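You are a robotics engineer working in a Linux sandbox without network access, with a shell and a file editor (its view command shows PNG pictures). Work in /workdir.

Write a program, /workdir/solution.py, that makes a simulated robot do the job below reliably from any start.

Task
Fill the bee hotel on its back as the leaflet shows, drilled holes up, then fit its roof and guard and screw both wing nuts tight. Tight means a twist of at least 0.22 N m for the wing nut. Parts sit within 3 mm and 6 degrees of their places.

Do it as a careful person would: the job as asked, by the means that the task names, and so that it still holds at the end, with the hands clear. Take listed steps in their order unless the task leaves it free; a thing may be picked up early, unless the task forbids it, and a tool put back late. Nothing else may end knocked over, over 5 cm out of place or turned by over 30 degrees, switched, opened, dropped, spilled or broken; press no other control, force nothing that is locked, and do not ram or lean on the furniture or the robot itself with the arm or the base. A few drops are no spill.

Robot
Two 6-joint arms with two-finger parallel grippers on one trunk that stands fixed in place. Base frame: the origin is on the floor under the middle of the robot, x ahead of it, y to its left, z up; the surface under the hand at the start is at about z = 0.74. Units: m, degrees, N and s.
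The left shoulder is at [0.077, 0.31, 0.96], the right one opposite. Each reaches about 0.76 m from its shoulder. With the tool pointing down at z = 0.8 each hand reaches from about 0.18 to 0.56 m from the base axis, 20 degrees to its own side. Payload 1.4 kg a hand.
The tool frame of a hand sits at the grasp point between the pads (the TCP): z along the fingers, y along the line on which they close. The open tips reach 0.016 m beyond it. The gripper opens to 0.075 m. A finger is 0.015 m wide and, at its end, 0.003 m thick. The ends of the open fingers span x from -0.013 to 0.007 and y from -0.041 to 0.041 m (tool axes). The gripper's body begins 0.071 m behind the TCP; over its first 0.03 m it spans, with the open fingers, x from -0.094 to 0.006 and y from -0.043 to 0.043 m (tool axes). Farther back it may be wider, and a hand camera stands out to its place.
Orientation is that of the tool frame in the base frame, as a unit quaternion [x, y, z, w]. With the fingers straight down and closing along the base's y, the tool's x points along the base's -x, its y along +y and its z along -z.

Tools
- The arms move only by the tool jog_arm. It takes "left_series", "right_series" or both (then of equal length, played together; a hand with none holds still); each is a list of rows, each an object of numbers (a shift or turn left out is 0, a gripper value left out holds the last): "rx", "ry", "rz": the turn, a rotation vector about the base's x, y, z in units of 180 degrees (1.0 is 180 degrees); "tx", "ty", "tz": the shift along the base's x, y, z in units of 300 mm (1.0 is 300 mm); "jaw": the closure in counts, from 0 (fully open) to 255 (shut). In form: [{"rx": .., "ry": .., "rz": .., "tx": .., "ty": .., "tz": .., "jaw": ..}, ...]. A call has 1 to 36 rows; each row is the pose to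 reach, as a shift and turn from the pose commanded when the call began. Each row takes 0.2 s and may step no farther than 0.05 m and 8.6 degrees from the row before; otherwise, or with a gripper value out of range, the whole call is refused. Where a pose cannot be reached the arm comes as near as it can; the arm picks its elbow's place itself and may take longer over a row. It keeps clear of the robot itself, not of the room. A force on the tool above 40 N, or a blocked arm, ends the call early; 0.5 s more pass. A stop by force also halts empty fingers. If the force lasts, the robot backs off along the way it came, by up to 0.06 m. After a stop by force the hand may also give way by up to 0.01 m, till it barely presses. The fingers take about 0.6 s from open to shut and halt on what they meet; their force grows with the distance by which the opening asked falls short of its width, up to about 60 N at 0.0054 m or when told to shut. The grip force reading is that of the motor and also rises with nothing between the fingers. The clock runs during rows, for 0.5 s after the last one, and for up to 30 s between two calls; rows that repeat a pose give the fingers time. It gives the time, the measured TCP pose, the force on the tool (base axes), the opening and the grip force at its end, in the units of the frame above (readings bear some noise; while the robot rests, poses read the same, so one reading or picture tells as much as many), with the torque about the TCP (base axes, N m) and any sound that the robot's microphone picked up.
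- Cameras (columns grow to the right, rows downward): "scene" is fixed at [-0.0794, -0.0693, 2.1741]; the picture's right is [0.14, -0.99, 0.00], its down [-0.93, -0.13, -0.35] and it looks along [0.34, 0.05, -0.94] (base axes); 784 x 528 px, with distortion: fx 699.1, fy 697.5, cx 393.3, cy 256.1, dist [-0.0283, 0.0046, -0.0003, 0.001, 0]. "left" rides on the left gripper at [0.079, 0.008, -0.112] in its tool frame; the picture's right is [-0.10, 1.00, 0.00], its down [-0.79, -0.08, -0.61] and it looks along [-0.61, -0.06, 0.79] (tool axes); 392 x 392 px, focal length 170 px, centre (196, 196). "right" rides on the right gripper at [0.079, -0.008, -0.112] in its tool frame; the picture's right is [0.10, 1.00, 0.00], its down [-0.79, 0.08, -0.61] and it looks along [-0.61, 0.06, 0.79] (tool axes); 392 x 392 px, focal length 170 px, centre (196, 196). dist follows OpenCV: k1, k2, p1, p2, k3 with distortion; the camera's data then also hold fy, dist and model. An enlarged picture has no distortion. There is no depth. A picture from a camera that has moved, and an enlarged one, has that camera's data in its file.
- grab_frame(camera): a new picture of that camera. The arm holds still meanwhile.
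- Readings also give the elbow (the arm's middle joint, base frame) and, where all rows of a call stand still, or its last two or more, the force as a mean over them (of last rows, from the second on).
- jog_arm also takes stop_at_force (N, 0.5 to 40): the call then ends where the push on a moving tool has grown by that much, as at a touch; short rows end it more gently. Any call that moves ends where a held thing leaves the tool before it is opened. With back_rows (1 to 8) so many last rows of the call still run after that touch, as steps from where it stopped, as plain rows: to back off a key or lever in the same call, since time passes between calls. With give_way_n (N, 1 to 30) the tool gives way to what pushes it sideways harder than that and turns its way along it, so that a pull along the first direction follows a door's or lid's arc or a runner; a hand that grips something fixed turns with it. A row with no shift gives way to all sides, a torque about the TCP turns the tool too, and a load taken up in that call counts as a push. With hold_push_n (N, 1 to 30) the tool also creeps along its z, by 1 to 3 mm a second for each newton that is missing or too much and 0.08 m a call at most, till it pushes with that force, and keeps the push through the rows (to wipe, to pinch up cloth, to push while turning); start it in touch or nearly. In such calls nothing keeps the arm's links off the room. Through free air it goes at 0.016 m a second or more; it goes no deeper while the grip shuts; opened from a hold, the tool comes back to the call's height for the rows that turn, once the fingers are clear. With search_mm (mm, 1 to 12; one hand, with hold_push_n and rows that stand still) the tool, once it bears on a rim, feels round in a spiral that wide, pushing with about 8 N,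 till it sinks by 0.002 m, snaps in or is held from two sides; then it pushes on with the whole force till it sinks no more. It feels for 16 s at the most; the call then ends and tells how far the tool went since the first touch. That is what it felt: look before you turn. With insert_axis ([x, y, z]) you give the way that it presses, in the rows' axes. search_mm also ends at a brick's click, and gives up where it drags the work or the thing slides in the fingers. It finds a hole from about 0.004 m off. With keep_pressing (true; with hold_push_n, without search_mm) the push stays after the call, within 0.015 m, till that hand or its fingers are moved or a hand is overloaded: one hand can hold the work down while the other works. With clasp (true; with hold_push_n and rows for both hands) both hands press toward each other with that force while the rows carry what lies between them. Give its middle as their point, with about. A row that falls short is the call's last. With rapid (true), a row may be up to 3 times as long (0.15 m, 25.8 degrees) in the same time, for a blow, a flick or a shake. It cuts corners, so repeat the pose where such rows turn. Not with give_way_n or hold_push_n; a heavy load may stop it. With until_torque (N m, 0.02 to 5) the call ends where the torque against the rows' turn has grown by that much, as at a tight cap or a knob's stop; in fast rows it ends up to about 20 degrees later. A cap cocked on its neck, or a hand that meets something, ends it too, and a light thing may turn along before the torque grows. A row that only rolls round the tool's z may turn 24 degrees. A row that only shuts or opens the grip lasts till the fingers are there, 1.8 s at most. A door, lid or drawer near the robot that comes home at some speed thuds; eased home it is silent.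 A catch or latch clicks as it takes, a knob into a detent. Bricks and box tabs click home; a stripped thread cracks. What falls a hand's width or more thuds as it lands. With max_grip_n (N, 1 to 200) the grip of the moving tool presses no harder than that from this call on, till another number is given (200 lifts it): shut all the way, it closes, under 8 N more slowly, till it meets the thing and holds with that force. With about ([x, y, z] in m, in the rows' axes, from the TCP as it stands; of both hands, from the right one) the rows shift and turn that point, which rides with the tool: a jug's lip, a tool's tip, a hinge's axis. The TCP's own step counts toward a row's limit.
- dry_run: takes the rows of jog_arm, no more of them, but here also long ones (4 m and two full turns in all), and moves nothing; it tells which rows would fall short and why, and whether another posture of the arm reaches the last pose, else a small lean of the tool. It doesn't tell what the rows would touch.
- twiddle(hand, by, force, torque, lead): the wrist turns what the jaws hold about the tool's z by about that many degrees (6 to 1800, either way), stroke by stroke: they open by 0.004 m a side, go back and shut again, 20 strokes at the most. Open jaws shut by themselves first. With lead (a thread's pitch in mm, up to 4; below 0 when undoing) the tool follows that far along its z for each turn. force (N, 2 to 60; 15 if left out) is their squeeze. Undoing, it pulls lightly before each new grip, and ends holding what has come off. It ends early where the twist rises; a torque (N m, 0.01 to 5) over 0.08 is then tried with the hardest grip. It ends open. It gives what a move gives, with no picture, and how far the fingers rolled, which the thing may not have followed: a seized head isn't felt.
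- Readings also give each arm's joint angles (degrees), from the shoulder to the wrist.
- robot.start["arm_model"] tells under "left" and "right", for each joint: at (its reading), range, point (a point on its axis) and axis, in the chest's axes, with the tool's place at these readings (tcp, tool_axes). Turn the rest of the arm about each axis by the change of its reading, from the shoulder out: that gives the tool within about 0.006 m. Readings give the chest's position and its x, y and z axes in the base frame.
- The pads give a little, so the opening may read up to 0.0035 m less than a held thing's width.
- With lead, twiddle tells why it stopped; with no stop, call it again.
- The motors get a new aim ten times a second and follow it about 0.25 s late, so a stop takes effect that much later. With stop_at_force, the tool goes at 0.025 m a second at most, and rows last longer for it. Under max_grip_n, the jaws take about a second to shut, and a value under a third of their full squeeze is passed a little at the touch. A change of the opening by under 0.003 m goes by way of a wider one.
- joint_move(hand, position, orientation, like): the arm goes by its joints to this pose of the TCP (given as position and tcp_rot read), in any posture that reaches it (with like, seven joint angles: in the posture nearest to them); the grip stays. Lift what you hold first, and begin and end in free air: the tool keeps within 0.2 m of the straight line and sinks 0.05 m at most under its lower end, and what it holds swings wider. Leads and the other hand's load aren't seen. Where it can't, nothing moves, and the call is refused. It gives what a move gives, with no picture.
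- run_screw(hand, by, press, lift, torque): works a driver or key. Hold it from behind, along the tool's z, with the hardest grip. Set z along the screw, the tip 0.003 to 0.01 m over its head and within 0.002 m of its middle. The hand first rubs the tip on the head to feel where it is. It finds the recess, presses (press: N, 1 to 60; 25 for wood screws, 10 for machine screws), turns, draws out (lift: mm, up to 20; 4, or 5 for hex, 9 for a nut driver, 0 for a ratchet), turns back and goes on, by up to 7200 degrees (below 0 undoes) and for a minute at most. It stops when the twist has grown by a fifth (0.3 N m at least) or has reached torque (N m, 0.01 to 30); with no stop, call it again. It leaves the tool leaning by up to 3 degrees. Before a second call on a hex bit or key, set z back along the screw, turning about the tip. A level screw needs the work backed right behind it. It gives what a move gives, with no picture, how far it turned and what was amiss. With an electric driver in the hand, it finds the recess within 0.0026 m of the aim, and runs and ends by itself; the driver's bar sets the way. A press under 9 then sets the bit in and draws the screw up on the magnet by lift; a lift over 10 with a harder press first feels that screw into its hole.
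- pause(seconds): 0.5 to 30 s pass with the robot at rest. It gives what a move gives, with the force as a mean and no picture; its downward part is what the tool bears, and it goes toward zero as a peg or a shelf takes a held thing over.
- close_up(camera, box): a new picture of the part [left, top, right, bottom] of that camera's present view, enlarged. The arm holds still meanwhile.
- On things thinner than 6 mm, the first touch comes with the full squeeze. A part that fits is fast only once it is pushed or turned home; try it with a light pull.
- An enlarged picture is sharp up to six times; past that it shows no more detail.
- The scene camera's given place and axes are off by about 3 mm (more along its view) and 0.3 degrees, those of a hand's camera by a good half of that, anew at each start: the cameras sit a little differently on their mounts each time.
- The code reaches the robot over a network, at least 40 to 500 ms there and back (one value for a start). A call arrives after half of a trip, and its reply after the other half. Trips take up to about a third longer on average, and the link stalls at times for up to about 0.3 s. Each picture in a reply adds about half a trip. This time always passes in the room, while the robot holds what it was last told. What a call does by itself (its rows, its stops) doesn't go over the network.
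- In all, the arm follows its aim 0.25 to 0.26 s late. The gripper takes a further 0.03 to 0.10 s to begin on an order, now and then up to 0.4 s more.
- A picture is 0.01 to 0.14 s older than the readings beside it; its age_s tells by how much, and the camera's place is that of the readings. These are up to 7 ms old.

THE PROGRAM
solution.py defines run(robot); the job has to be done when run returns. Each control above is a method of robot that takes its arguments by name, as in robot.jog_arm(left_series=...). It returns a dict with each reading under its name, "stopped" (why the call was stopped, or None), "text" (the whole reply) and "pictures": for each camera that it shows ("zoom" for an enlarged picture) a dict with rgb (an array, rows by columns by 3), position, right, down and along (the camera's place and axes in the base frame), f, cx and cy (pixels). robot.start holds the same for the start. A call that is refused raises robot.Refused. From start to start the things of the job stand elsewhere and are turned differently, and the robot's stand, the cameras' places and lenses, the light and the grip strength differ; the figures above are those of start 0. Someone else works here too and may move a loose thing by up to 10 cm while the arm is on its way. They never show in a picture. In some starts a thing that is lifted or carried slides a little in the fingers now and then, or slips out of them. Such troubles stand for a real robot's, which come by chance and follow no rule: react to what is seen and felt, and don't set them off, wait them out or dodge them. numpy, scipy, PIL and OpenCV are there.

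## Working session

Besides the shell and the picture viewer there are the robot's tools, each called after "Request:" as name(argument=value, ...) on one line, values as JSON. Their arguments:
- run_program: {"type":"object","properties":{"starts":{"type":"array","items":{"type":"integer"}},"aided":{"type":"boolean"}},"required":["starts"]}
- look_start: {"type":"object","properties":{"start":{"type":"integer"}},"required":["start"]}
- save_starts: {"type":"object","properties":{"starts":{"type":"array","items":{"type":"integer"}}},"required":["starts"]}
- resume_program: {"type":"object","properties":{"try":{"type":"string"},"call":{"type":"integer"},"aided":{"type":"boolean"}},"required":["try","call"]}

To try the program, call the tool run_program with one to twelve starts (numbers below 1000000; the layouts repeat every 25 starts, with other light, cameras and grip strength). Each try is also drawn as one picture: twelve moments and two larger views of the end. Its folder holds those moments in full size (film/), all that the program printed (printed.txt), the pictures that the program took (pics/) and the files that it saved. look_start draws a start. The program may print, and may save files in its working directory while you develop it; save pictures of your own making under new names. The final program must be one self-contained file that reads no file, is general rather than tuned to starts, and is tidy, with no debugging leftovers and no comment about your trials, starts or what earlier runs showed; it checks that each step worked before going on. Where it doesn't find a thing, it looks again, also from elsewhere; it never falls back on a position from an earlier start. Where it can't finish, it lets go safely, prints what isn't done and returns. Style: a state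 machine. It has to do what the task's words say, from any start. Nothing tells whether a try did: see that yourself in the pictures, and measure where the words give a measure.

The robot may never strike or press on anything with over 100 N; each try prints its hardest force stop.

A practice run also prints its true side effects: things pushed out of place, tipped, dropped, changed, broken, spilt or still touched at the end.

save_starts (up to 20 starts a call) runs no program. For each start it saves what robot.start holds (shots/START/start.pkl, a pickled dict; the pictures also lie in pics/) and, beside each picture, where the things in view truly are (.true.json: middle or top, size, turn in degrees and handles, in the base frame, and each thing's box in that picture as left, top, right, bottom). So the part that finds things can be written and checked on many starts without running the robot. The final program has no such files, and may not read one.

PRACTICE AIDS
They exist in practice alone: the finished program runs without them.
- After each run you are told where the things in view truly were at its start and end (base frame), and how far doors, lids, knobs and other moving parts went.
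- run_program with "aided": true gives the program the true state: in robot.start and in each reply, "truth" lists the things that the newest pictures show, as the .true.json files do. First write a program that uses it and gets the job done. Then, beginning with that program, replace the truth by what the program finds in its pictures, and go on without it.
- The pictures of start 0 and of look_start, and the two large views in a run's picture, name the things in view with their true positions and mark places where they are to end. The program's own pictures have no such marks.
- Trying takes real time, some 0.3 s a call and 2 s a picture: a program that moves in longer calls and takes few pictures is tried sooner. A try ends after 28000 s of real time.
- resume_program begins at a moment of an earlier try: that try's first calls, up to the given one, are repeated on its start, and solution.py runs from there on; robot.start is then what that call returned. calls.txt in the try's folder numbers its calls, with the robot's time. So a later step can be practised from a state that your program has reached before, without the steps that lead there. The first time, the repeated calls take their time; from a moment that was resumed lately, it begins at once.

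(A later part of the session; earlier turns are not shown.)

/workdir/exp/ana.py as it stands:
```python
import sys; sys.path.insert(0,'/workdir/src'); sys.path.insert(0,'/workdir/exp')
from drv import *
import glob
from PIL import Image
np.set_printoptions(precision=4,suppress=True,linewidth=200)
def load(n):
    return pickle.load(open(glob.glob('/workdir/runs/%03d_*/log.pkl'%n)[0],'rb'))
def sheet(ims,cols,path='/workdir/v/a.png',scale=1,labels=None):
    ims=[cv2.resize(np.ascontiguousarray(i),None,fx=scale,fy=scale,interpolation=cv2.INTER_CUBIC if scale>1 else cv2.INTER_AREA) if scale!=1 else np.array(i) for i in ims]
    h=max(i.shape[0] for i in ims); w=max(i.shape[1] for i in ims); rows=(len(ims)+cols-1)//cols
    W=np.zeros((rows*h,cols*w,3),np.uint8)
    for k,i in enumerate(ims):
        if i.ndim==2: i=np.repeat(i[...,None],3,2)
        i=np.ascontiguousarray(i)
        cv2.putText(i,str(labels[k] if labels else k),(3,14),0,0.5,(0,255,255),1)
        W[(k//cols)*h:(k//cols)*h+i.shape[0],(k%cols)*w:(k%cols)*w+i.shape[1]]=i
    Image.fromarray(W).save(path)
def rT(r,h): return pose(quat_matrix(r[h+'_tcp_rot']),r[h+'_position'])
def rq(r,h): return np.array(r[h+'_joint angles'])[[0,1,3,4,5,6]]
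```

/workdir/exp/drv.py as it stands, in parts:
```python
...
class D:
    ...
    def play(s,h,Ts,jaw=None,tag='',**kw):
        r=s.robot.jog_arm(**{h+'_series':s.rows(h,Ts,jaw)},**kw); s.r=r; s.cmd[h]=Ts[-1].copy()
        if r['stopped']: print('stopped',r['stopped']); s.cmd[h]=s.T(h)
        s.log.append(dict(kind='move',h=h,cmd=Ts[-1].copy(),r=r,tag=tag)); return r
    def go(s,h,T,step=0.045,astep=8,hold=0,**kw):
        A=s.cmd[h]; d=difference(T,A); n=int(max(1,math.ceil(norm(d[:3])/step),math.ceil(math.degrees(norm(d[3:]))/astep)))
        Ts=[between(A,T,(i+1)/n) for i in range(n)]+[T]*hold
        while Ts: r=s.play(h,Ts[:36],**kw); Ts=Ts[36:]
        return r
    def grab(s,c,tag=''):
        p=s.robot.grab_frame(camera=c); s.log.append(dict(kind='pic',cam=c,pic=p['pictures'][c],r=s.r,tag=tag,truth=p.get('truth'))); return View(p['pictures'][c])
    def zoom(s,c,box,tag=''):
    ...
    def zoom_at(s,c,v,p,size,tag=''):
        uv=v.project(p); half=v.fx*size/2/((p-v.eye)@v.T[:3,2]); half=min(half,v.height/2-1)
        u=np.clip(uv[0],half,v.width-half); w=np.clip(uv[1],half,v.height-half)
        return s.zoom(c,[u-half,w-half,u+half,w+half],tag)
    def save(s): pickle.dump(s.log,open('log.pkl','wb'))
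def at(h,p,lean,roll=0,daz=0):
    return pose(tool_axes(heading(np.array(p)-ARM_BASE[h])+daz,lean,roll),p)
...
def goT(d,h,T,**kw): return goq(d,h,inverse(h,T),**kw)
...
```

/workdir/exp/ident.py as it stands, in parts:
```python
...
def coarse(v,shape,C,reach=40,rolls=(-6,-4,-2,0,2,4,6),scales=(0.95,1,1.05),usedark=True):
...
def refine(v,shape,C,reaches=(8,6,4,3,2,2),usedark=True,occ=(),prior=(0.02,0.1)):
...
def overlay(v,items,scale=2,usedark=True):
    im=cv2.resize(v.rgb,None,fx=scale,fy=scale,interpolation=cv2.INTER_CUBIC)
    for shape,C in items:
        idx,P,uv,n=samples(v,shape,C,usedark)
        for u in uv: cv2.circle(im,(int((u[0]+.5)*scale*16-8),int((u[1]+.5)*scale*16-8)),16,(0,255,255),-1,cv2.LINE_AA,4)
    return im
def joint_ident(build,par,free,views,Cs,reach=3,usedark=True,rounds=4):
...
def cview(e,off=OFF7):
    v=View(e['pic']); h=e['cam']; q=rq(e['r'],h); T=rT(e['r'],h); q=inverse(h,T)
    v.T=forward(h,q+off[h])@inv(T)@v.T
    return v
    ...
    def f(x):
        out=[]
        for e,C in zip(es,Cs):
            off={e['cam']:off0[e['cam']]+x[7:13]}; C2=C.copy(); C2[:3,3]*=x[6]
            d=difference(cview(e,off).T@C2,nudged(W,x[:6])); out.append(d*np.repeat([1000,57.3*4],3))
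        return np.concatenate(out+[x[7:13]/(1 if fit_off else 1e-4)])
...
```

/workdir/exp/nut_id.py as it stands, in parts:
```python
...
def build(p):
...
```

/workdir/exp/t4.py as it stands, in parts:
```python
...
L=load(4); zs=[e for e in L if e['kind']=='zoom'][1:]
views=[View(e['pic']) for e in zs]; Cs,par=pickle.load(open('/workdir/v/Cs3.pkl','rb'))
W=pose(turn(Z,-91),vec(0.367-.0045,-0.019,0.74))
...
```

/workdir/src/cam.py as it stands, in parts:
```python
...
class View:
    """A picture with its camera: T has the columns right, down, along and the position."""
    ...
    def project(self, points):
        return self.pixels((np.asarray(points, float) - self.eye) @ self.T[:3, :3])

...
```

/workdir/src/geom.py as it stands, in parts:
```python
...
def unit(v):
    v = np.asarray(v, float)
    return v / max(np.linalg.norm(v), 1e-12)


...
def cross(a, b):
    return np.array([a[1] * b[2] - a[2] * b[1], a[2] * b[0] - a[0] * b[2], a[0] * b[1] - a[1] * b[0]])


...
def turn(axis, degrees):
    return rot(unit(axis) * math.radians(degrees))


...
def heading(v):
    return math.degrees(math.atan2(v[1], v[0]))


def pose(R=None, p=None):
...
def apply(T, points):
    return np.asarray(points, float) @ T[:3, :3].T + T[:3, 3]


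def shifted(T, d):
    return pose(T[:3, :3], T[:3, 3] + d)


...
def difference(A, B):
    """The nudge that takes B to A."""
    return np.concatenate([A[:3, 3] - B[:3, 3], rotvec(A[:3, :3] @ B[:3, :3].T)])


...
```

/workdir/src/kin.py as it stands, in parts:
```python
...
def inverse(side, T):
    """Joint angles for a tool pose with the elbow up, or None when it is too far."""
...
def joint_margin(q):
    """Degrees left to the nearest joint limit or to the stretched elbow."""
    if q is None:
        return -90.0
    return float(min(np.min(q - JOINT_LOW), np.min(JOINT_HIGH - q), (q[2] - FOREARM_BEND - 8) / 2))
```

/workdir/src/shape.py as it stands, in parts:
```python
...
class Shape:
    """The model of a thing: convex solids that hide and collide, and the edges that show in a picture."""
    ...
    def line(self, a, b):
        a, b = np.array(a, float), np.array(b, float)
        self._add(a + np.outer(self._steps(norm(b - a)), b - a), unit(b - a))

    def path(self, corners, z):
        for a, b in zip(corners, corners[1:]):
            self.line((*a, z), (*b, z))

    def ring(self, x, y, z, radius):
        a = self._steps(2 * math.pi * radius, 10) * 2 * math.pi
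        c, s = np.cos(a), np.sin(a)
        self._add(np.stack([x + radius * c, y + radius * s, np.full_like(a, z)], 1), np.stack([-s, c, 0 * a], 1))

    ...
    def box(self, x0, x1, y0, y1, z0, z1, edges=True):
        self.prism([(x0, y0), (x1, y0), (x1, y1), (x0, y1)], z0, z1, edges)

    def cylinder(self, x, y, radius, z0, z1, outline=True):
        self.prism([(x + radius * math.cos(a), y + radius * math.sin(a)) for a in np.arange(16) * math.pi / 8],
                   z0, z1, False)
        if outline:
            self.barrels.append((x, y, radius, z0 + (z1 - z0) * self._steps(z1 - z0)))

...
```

```bash
cd /workdir && cat > solution.py <<'E'
import sys; sys.path.insert(0,'/workdir/exp')
from drv import *
import ident, case_id
par=pickle.load(open('/workdir/v/Cs3.pkl','rb'))[1]; shape=case_id.build(par)
def see(d,h,W):
    v=d.grab(h,'case'); C=ident.coarse(v,shape,inv(v.T)@W,reach=25); C,q,rms=ident.refine(v,shape,C,(6,4,3,2,2))
    W=v.T@C; z=d.zoom_at(h,v,apply(W,vec(0,0,.05)),.2,'case'); C,q,rms=ident.refine(z,shape,inv(z.T)@W,(6,4,3,2,2)); W=z.T@C
    print('case',np.round(W[:3,3],4),np.round(W[:3,2],3),round(heading(W[:3,0]),1),round(q,2)); return W
def say(d,h,t): r=d.r; print(t,r['clock'],np.round(difference(d.T(h),d.cmd[h])*np.repeat([1000,57.3],3),1),r[h+'_ft_force'],r[h+'_wrist_torque'],r[h+'_finger_gap'],r[h+'_grasp_force'],[ (k,r[k]) for k in r if 'sound' in k or 'heard' in k])
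def run(robot):
    d=D(robot); sv=View(robot.start['pictures']['scene'])
    goT(d,'right',at('right',vec(.15,-.6,1.0),5))
    h='left'; p=vec(.5,.25,1.02); view=unit(p-sv.eye); z=unit(X-view*(X@view))
    for name,R in (('y',np.array([cross(view,z),view,z]).T),('y2',np.array([cross(-view,z),-view,z]).T),('x',np.array([view,cross(z,view),z]).T)):
        T=pose(R,p); print(name,inverse(h,T))
        goT(d,h,T,hold=4); d.zoom_at('scene',sv,p-z*0.11,0.24,name)
    goT(d,h,at(h,vec(.15,.6,1.0),5))
    h='right'; W=pose(turn(Z,89),vec(.5055,-.04,.74))
    G=pose(turn(Z,180)@DOWN,vec(0,.066,.074))
    if joint_margin(inverse(h,W@G))<3: G=pose(DOWN,G[:3,3])
    print(inverse(h,W@G))
    goT(d,h,at(h,vec(.42,-.08,.92),15),hold=4); W=see(d,h,W)
    goT(d,h,shifted(W@G,Z*.05),jaw=90,hold=4); W=see(d,h,W)
    d.go(h,W@G,step=.015,hold=2); say(d,h,'down'); W=see(d,h,W)
    d.play(h,[d.cmd[h]],jaw=255); say(d,h,'shut'); see(d,h,W); T0=d.T(h); M=inv(T0)@W
    d.go(h,shifted(d.cmd[h],Z*.03),step=.01,hold=2); say(d,h,'up'); see(d,h,d.T(h)@M)
    d.go(h,shifted(d.cmd[h],Z*.06),step=.02,hold=2); say(d,h,'up'); see(d,h,d.T(h)@M)
    W1=pose(turn(Z,130),vec(.43,-.03,.83)); print(inverse(h,W1@inv(M)))
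    goT(d,h,W1@inv(M),speed=.4,hold=2); say(d,h,'carry'); see(d,h,d.T(h)@M)
    d.go(h,shifted(d.cmd[h],-Z*.09),step=.015,hold=2); say(d,h,'down'); W=see(d,h,d.T(h)@M)
    d.play(h,[d.cmd[h]],jaw=90); say(d,h,'open'); d.go(h,shifted(d.cmd[h],Z*.08),step=.02); see(d,h,W)
    d.save()
E
```

```text
(no output)
```

Request:
run_program(starts=[0])

```text
start 0: the program ran to its end; ended at 41 s after 36 calls; force stops 0; side effects: none; picture: runs/011_start0/film.png
truly, at the start (base frame, m): hotel case middle [0.501, -0.04, 0.787], turned 89.0 degrees; long divider middle [0.603, 0.289, 0.777], turned -90.0 degrees; short divider middle [0.548, 0.289, 0.777], turned -90.0 degrees; bamboo cane middle [0.505, 0.112, 0.777], turned 65.0 degrees; bamboo cane middle [0.37, 0.192, 0.777], turned 174.0 degrees; bamboo cane middle [0.409, 0.056, 0.748], turned -180.0 degrees; bamboo cane middle [0.383, 0.272, 0.777], turned 92.0 degrees; bamboo cane middle [0.311, 0.429, 0.769], turned 45.0 degrees; bamboo cane middle [0.412, 0.136, 0.777], turned 176.0 degrees; nesting tube middle [0.507, 0.26, 0.777], turned -23.0 degrees; nesting tube middle [0.336, 0.338, 0.777], turned 165.0 degrees; nesting tube middle [0.352, 0.491, 0.769], turned -104.0 degrees; nesting tube middle [0.342, -0.076, 0.769], turned 135.0 degrees; drilled block middle [0.471, 0.166, 0.777], turned 64.0 degrees; drilled block middle [0.482, 0.467, 0.769], turned 15.0 degrees; birch log middle [0.724, 0.253, 0.769], turned 136.0 degrees
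truly, at the end (base frame, m): hotel case middle [0.405, -0.028, 0.797], turned 132.0 degrees; long divider middle [0.603, 0.289, 0.777], turned -90.0 degrees; short divider middle [0.548, 0.289, 0.777], turned -90.0 degrees; bamboo cane middle [0.505, 0.112, 0.777], turned 65.0 degrees; bamboo cane middle [0.37, 0.192, 0.777], turned 174.0 degrees; bamboo cane middle [0.413, 0.06, 0.748], turned 180.0 degrees; bamboo cane middle [0.383, 0.272, 0.777], turned 92.0 degrees; bamboo cane middle [0.311, 0.429, 0.769], turned 45.0 degrees; bamboo cane middle [0.412, 0.136, 0.777], turned 176.0 degrees; nesting tube middle [0.507, 0.26, 0.777], turned -23.0 degrees; nesting tube middle [0.336, 0.338, 0.777], turned 165.0 degrees; nesting tube middle [0.352, 0.491, 0.769], turned -104.0 degrees; nesting tube middle [0.326, -0.084, 0.769], turned 144.0 degrees; drilled block middle [0.471, 0.166, 0.777], turned 64.0 degrees; drilled block middle [0.482, 0.467, 0.769], turned 15.0 degrees; birch log middle [0.724, 0.253, 0.769], turned 136.0 degrees
y [  -2.3121   34.7001  146.872  -116.7064   81.2363   77.0038]
left hand out of reach, approached as far as the arm can row 18 (row 18: joint 4 at its end (1 is at the shoulder); short by 0.023 m and 7.0 degrees)
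y2 [  14.1323   41.7945  143.6837 -120.4526   96.1517 -109.9422]
left hand out of reach, approached as far as the arm can row 2 (row 2: joint 4 at its end (1 is at the shoulder); short by 0.005 m and 5.0 degrees)
x [   8.6499   25.401   151.3346 -111.5621   91.1782  -17.6299]
left hand out of reach, approached as far as the arm can row 1 (row 1: joint 4 at its end (1 is at the shoulder); short by 0.005 m and 4.0 degrees)
[ 38.7445  56.6438  58.7491  64.6071  90.     -50.2555]
case [ 0.4997 -0.0564  0.7319] [0.065 0.023 0.998] 86.0 0.73
case [ 0.5021 -0.0573  0.7401] [0.055 0.044 0.998] 86.2 0.68
down 24.2 [-0.3 -0.8  2.6  0.3  0.4 -0.4] [-0.1, 0.6, -1.1] [0.03, 0.01, 0.0] 0.0487 0.2 []
case [ 0.5043 -0.0554  0.7406] [0.052 0.046 0.998] 86.1 0.67
shut 26.1 [ 0.9 -0.7  1.9  0.1 -0.1 -0.4] [-0.3, 0.0, 0.7] [-0.04, -0.38, 0.06] 0.0157 60.3 []
case [ 0.5042 -0.0552  0.7403] [0.051 0.043 0.998] 86.0 0.68
up 28.7 [ -7.6  -3.6 -18.8  -0.7   2.5  -0.3] [-2.1, -1.8, -5.6] [0.01, 0.26, -0.06] 0.0157 60.1 []
case [ 0.4921 -0.0592  0.7467] [0.099 0.058 0.993] 86.2 0.69
up 30.7 [ -9.4  -4.2 -39.9  -1.    3.7  -0.2] [1.7, -0.1, -5.9] [-0.07, 0.34, -0.01] 0.0157 60.5 []
case [ 0.4882 -0.0601  0.7844] [0.121 0.062 0.991] 86.2 0.71
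[ 41.4073  27.8048  86.8627  65.4319  89.7821 -88.2278]
carry 35.1 [-16.2 -11.  -32.8  -2.1   4.8  -0.5] [1.3, 0.7, -5.5] [-0.24, 0.29, -0.02] 0.0157 59.8 []
case [ 0.4078 -0.0453  0.7907] [0.088 0.034 0.996] 129.2 0.68
down 37.9 [-10.1  -8.4   7.6  -0.9   1.8  -0.8] [-5.2, -2.5, 13.6] [0.61, -0.24, 0.12] 0.0157 60.2 []
case [ 0.4155 -0.0368  0.7455] [ 0.078 -0.055  0.995] 128.5 0.65
open 39.5 [-2.4 -1.6 -7.3  0.5  0.3 -0.8] [-0.1, -0.5, 0.8] [-0.02, 0.05, -0.05] 0.0489 0.1 []
case [ 0.4113 -0.0406  0.7467] [-0.034 -0.048  0.998] 129.0 0.64
```

```bash
cd /workdir/exp
cat > t5.py <<'E'
from ident import *
L=load(11); ims=[]
for e in L:
    if e['kind']=='zoom' and e['cam']=='scene':
        v=View(e['pic']); T=rT(e['r'],'left'); print(inv(T)[:3,:3]@unit(T[:3,3]-v.eye))
        a,z=np.meshgrid(np.arange(-.15,.15,.0006),np.arange(-.24,.04,.0006))
        P=np.stack([a,0*a,z],-1) if e['tag']!='x' else np.stack([0*a,a,z],-1)
        uv=v.project(apply(T,P)).astype(np.float32); im=cv2.remap(v.rgb,uv[...,0],uv[...,1],cv2.INTER_CUBIC)
        im=(255*(im/255.)**.55).astype(np.uint8)
        for k in range(-14,15,2):
            x=int((k*.01+.15)/.0006); im[::3,x]=(255,0,0) if k%10==0 else (0,160,255)
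        for k in range(-22,4,2):
            y=int((k*.01+.24)/.0006); im[y,::3]=(255,0,0) if k%10==0 else (0,160,255)
        ims.append(im)
sheet(ims,3)
E
python3 t5.py
```

```text
[0.2177 0.9211 0.3227]
[0.3842 0.8696 0.3101]
[0.441  0.8448 0.3032]
```

View /workdir/v/a.png

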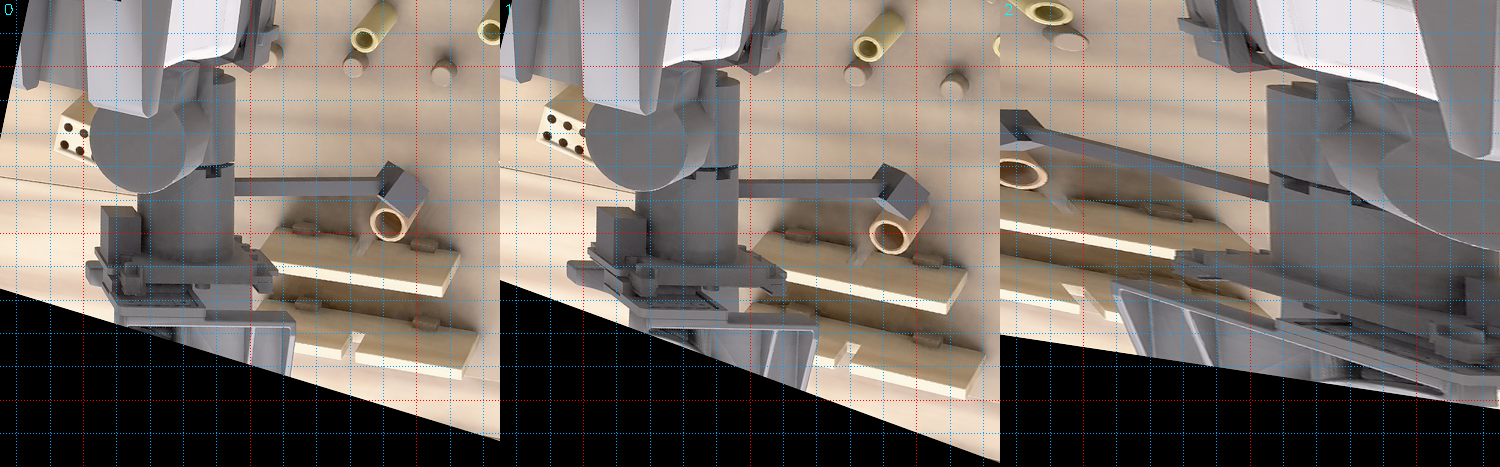

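```bash
cd /workdir/exp
cat > t5.py <<'E'
from ident import *
import json
ims=[]
for n in range(12):
    s=pickle.load(open('/workdir/shots/%d/start.pkl'%n,'rb')); v=View(s['pictures']['scene'])
    tr=json.load(open(glob.glob('/workdir/shots/%d/pics/*scene.true.json'%n)[0]))['things']
    ld=[t for t in tr if t['name']=='long divider']; c=[t for t in tr if t['name']=='hotel case']
    o=vec(*ld[0]['centre'][:2]) if ld else vec(.6,.34); print(n,o,c and (np.round(vec(*c[0]['centre'][:2])-o,3),c[0]['yaw'],c[0]['tilt']))
    xs,ys=np.meshgrid(np.arange(.22,-.42,-.0025),np.arange(.32,-.98,-.0025),indexing='ij')
    uv=v.project(np.stack([xs+o[0],ys+o[1],0*xs+.744],-1)).astype(np.float32)
    ims.append(cv2.remap(v.rgb,uv[...,0],uv[...,1],cv2.INTER_CUBIC))
sheet(ims,3)
E
python3 t5.py
```

```text
0 [0.603 0.289] (array([-0.102, -0.329]), 89.0, 0)
1 [0.555 0.39 ] (array([-0.094, -0.35 ]), -141.0, 0)
2 [0.605 0.39 ] (array([-0.128, -0.344]), -104.0, 0)
3 [0.605 0.34 ] (array([-0.129, -0.345]), -90.0, 0)
4 [0.605 0.39 ] (array([-0.203, -0.354]), -29.0, 0)
5 [0.605 0.34 ] (array([-0.213, -0.351]), -122.0, 0)
6 [0.605 0.29 ] (array([-0.129, -0.345]), -90.0, 0)
7 [0.555 0.29 ] (array([-0.188, -0.309]), -91.0, 0)
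8 [0.655 0.39 ] (array([-0.162, -0.311]), -91.0, 0)
9 [0.605 0.29 ] (array([-0.158, -0.349]), 15.0, 0)
10 [0.605 0.34 ] (array([-0.158, -0.316]), 94.0, 0)
11 [0.605 0.29 ] (array([-0.218, -0.351]), -171.0, 0)
```

View /workdir/v/a.png

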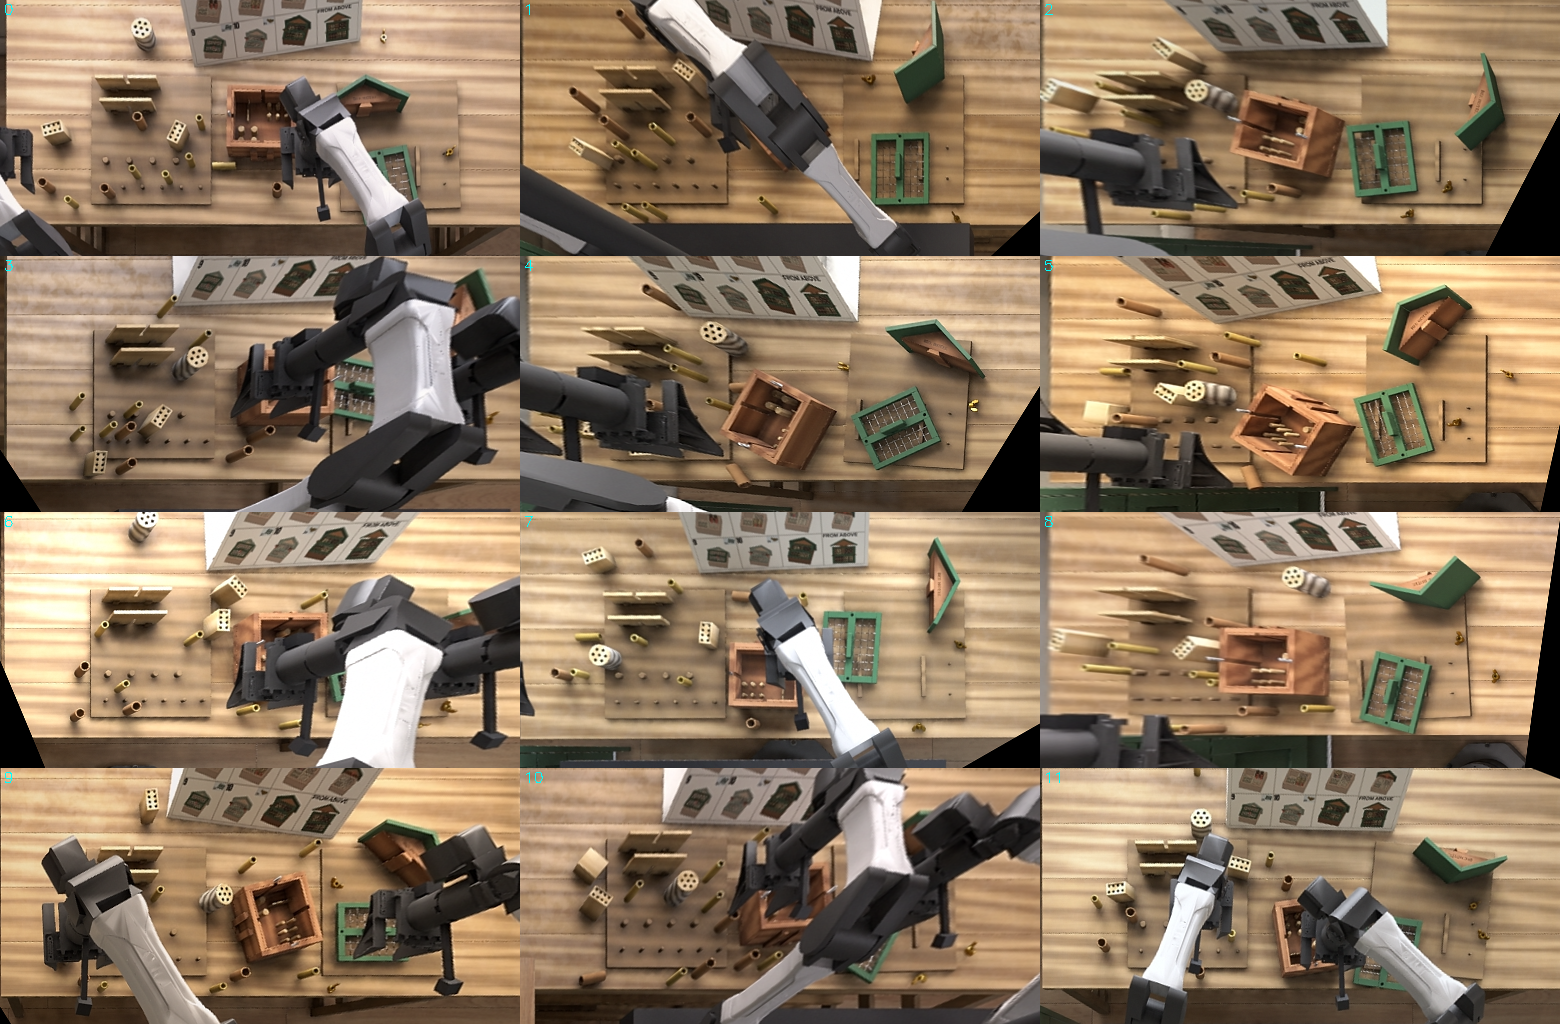

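```bash
cd /workdir/exp
cat > t5.py <<'E'
from ident import *
L=load(7); ims=[]; lab=[]
for tag in ('bamboo cane','nesting tube','drilled block','long divider','short divider','birch log'):
    zs=[e for e in L if e['kind']=='zoom' and e['tag']==tag]; print(tag,len(zs),zs[0].get('thing'))
    for k in (0,len(zs)-1): ims.append(zs[k]['pic']['rgb']); lab.append('%s %d'%(tag,k))
sheet(ims,4,labels=lab)
E
python3 t5.py
```

```text
bamboo cane 4 {'name': 'bamboo cane', 'centre': [0.553, -0.107, 0.769], 'size': [0.018, 0.018, 0.058], 'yaw': -127.0, 'tilt': 0, 'foot_top_z': [0.74, 0.798]}
nesting tube 4 {'name': 'nesting tube', 'centre': [0.25, 0.018, 0.769], 'size': [0.024, 0.024, 0.058], 'yaw': 111.0, 'tilt': 0, 'foot_top_z': [0.74, 0.798]}
drilled block 4 {'name': 'drilled block', 'centre': [0.463, 0.122, 0.777], 'size': [0.029, 0.051, 0.058], 'yaw': 85.0, 'tilt': 0, 'foot_top_z': [0.748, 0.806]}
long divider 8 {'name': 'long divider', 'centre': [0.555, 0.29, 0.777], 'size': [0.147, 0.008, 0.058], 'yaw': -90.0, 'tilt': 0, 'foot_top_z': [0.748, 0.806]}
short divider 8 {'name': 'short divider', 'centre': [0.5, 0.29, 0.777], 'size': [0.125, 0.008, 0.058], 'yaw': -90.0, 'tilt': 0, 'foot_top_z': [0.748, 0.806]}
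birch log 4 {'name': 'birch log', 'centre': [0.411, 0.372, 0.777], 'size': [0.05, 0.05, 0.058], 'yaw': -158.0, 'tilt': 0, 'foot_top_z': [0.748, 0.806]}
```

View /workdir/v/a.png

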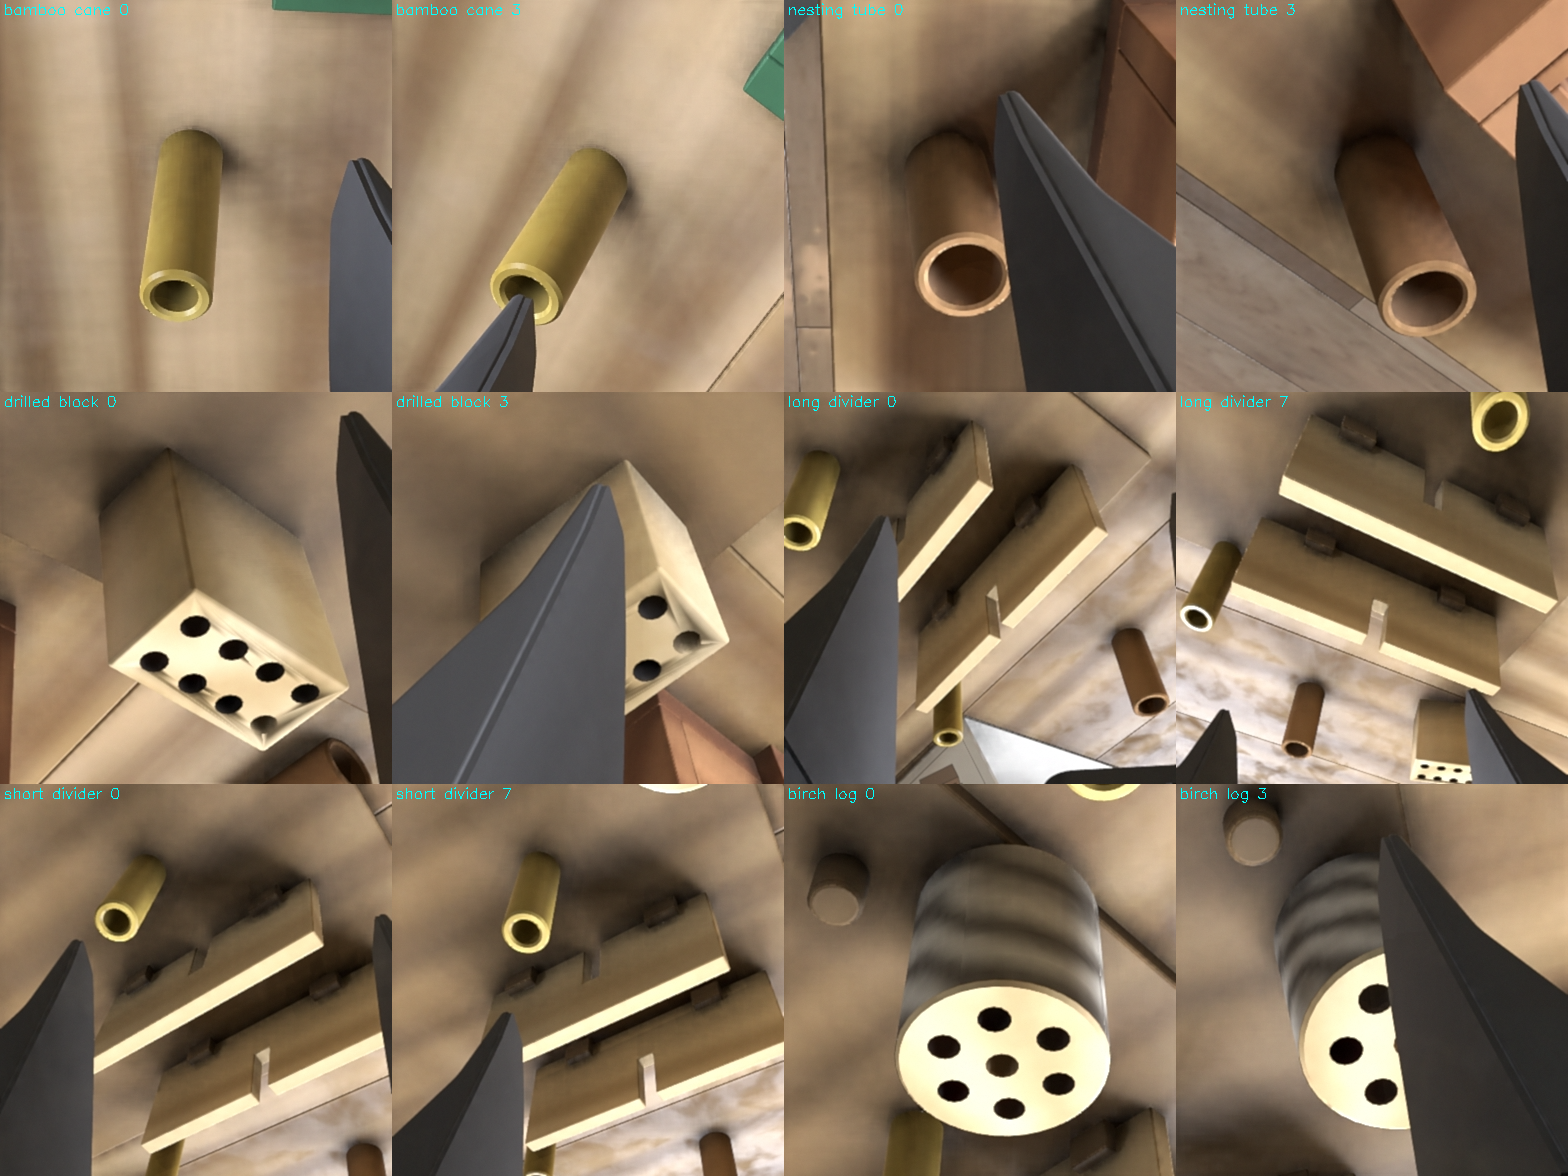

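```bash
cd /workdir/exp && cat > t5.py <<'E'
from ident import *
L=load(7)
def run(tag,build,par,free,rot=0):
    zs=[e for e in L if e['kind']=='zoom' and e['tag']==tag]; t=zs[0]['thing']; W=pose(turn(Z,t['yaw']),vec(*t['centre'][:2],t['foot_top_z'][0]))
    shape=build(par); views=[];Cs=[]
    for e in zs:
        v=cview(e); C=coarse(v,shape,inv(v.T)@W,reach=30,rolls=(0,),scales=(1,)); C,q,rms=refine(v,shape,C,(6,4,3,2,2),prior=(.002,.005)); views.append(v);Cs.append(C)
    for r in (4,2): joint_ident(build,par,free,views,Cs,reach=r,rounds=2)
    return [overlay(views[0],[(build(par),Cs[0])],1)]
def pipe(p):
    s=Shape(.002); s.cylinder(0,0,p['r'],0,.058); s.ring(0,0,.058-p['c'],p['r']); s.ring(0,0,.058,p['r']-p['c']); s.ring(0,0,p['c'],p['r']); s.ring(0,0,.058,p['b']+p['c2']); s.ring(0,0,.058-p['c2']+.0003,p['b']); return s
def div(p):
    s=Shape(); h,w,n,d=p['h'],p['w'],p['n'],p['d']
    o=[(-h,0),(h,0),(h,.058),(n,.058),(n,.058-d),(-n,.058-d),(-n,.058),(-h,.058)]
    for (xa,za),(xb,zb) in zip(o,o[1:]+o[:1]):
        s.line((xa,-w,za),(xa,w,za))
        for y in (-w,w): s.line((xa,y,za),(xb,y,zb))
    s.box(-h,-n,-w,w,0,.058,False); s.box(n,h,-w,w,0,.058,False); s.box(-h,h,-w,w,0,.058-d,False); return s
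ims=run('bamboo cane',pipe,dict(r=.009,c=.001,b=.0054,c2=.001),['c','b','c2'])+run('nesting tube',pipe,dict(r=.012,c=.0008,b=.009,c2=.0008),['c','b','c2'])+run('long divider',div,dict(h=.0735,w=.004,n=.0045,d=.029),['w','n','d'])
L=load(11); zs=[e for e in L if e['kind']=='zoom' and e['tag']=='case']
ims+= [zs[0]['pic']['rgb'],zs[1]['pic']['rgb'],zs[-1]['pic']['rgb']]
sheet(ims,3,scale=1.3)
E
python3 t5.py
```

```text
c=0.77(0.11) b=5.37(1.42) c2=0.97(1.42)
c=0.68(0.13) b=5.36(1.42) c2=0.96(1.42)
c=0.88(0.03) b=8.89(1.41) c2=0.69(1.41)
c=0.91(0.04) b=8.89(1.41) c2=0.69(1.41)
w=3.85(0.03) n=4.71(0.06) d=29.14(0.23)
w=3.85(0.03) n=4.75(0.06) d=29.18(0.25)
```

View /workdir/v/a.png

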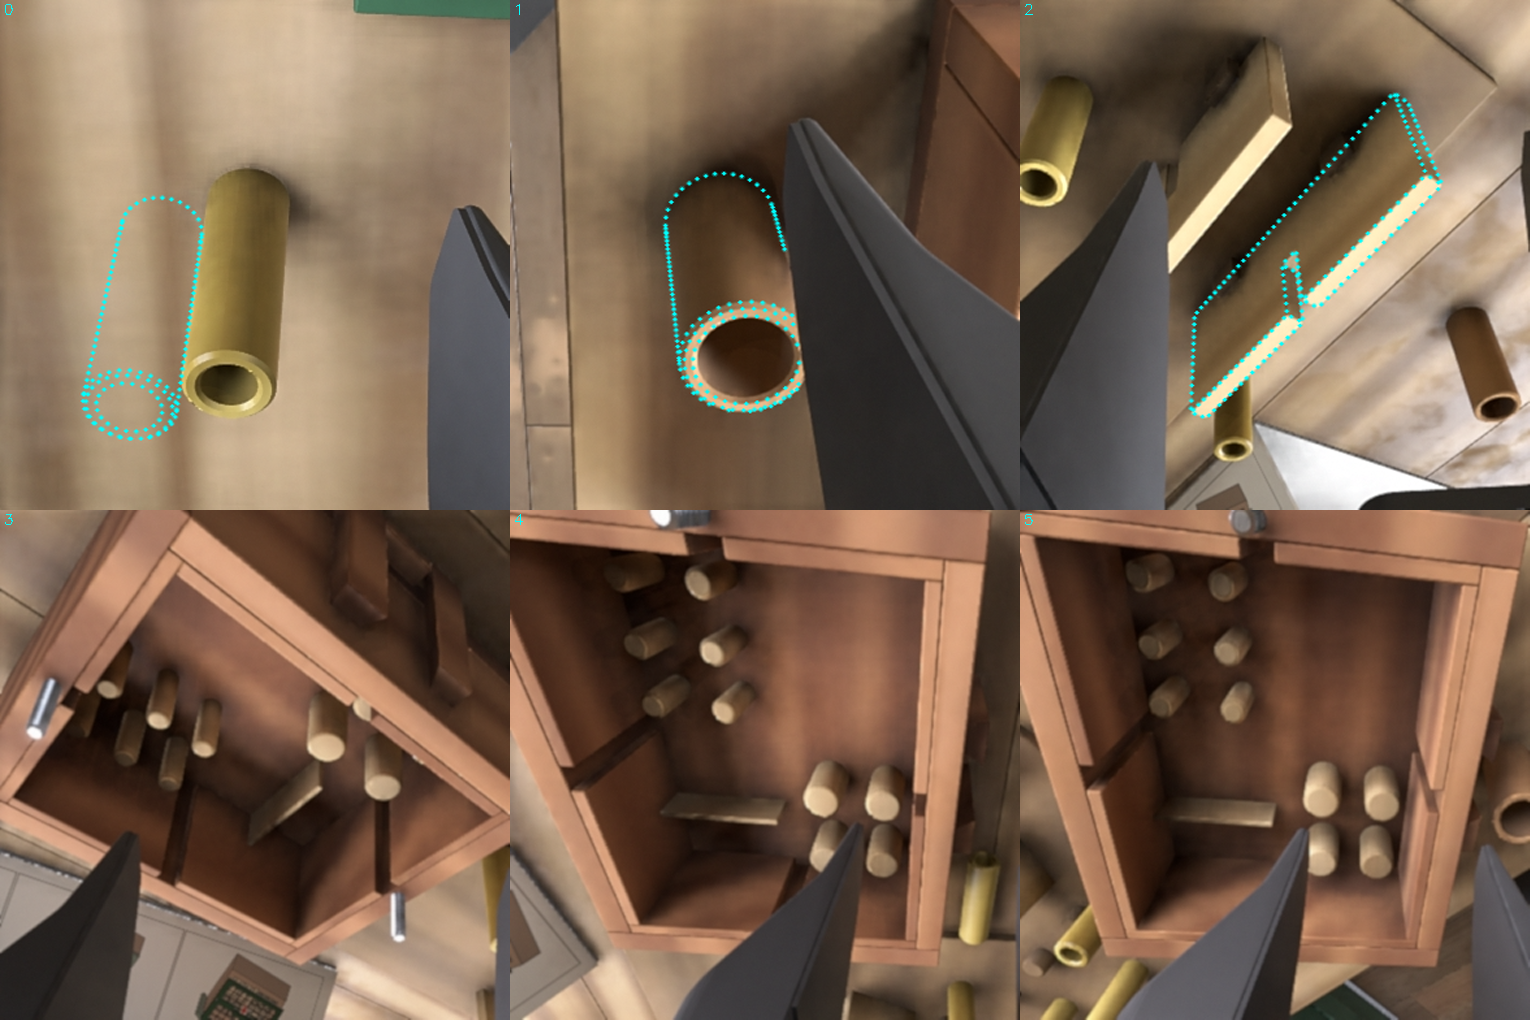

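```bash
cd /workdir/exp && cat > t5.py <<'E'
from ident import *
import case_id
par=pickle.load(open('/workdir/v/Cs3.pkl','rb'))[1]; shape=case_id.build(par)
L=load(11); zs=[e for e in L if e['kind']=='zoom' and e['tag']=='case']
v=View(zs[0]['pic']); W=pose(rot(vec(-.023,.065,0))@turn(Z,86),vec(.4997,-.0564,.7319))
C,q,r=refine(v,shape,inv(v.T)@W,(4,3,2,2)); print(q,r,inv(C)[:3,3]); v.T=inv(C); ims=[]
def rect(v,f,a,b,step):
    A,B=np.meshgrid(np.arange(*a,step),np.arange(*b,step)); uv=v.project(f(A,B)).astype(np.float32)
    im=cv2.remap(v.rgb,uv[...,0],uv[...,1],cv2.INTER_CUBIC); im=(255*(im/255.)**.6).astype(np.uint8)
    for k in range(-15,15):
        x=int((k*.01-a[0])/step); y=int((k*.01-b[0])/step)
        if 0<=x<im.shape[1]: im[::4,x]=(255,0,0) if k%5==0 else (0,160,255)
        if 0<=y<im.shape[0]: im[y,::4]=(255,0,0) if k%5==0 else (0,160,255)
    return im
for y in (.083,.074): ims.append(rect(v,lambda A,B:np.stack([A,0*A+y,B],-1),(-.04,.04),(-.005,.08),.0002))
# fingers: mean picture over the starts
acc=[]
for n in range(12):
    s=pickle.load(open('/workdir/shots/%d/start.pkl'%n,'rb')); acc.append(s['pictures']['left']['rgb'])
v=View(s['pictures']['left']); v.T=inv(rT(s,'left'))@v.T; v.rgb=np.mean(acc,0).astype(np.uint8); print(v.T)
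ims.append(rect(v,lambda A,B:np.stack([0*A+.007,A,B],-1),(-.07,.07),(-.075,.025),.00025))
sheet(ims,3)
E
python3 t5.py
```

```text
0.734789391575663 0.24787926325347168 [-0.1052  0.173   0.2637]
[[-0.0956 -0.7873 -0.6091  0.0796]
 [ 0.9954 -0.0741 -0.0604  0.0075]
 [ 0.0024 -0.6121  0.7908 -0.1132]
 [ 0.      0.      0.      1.    ]]
```

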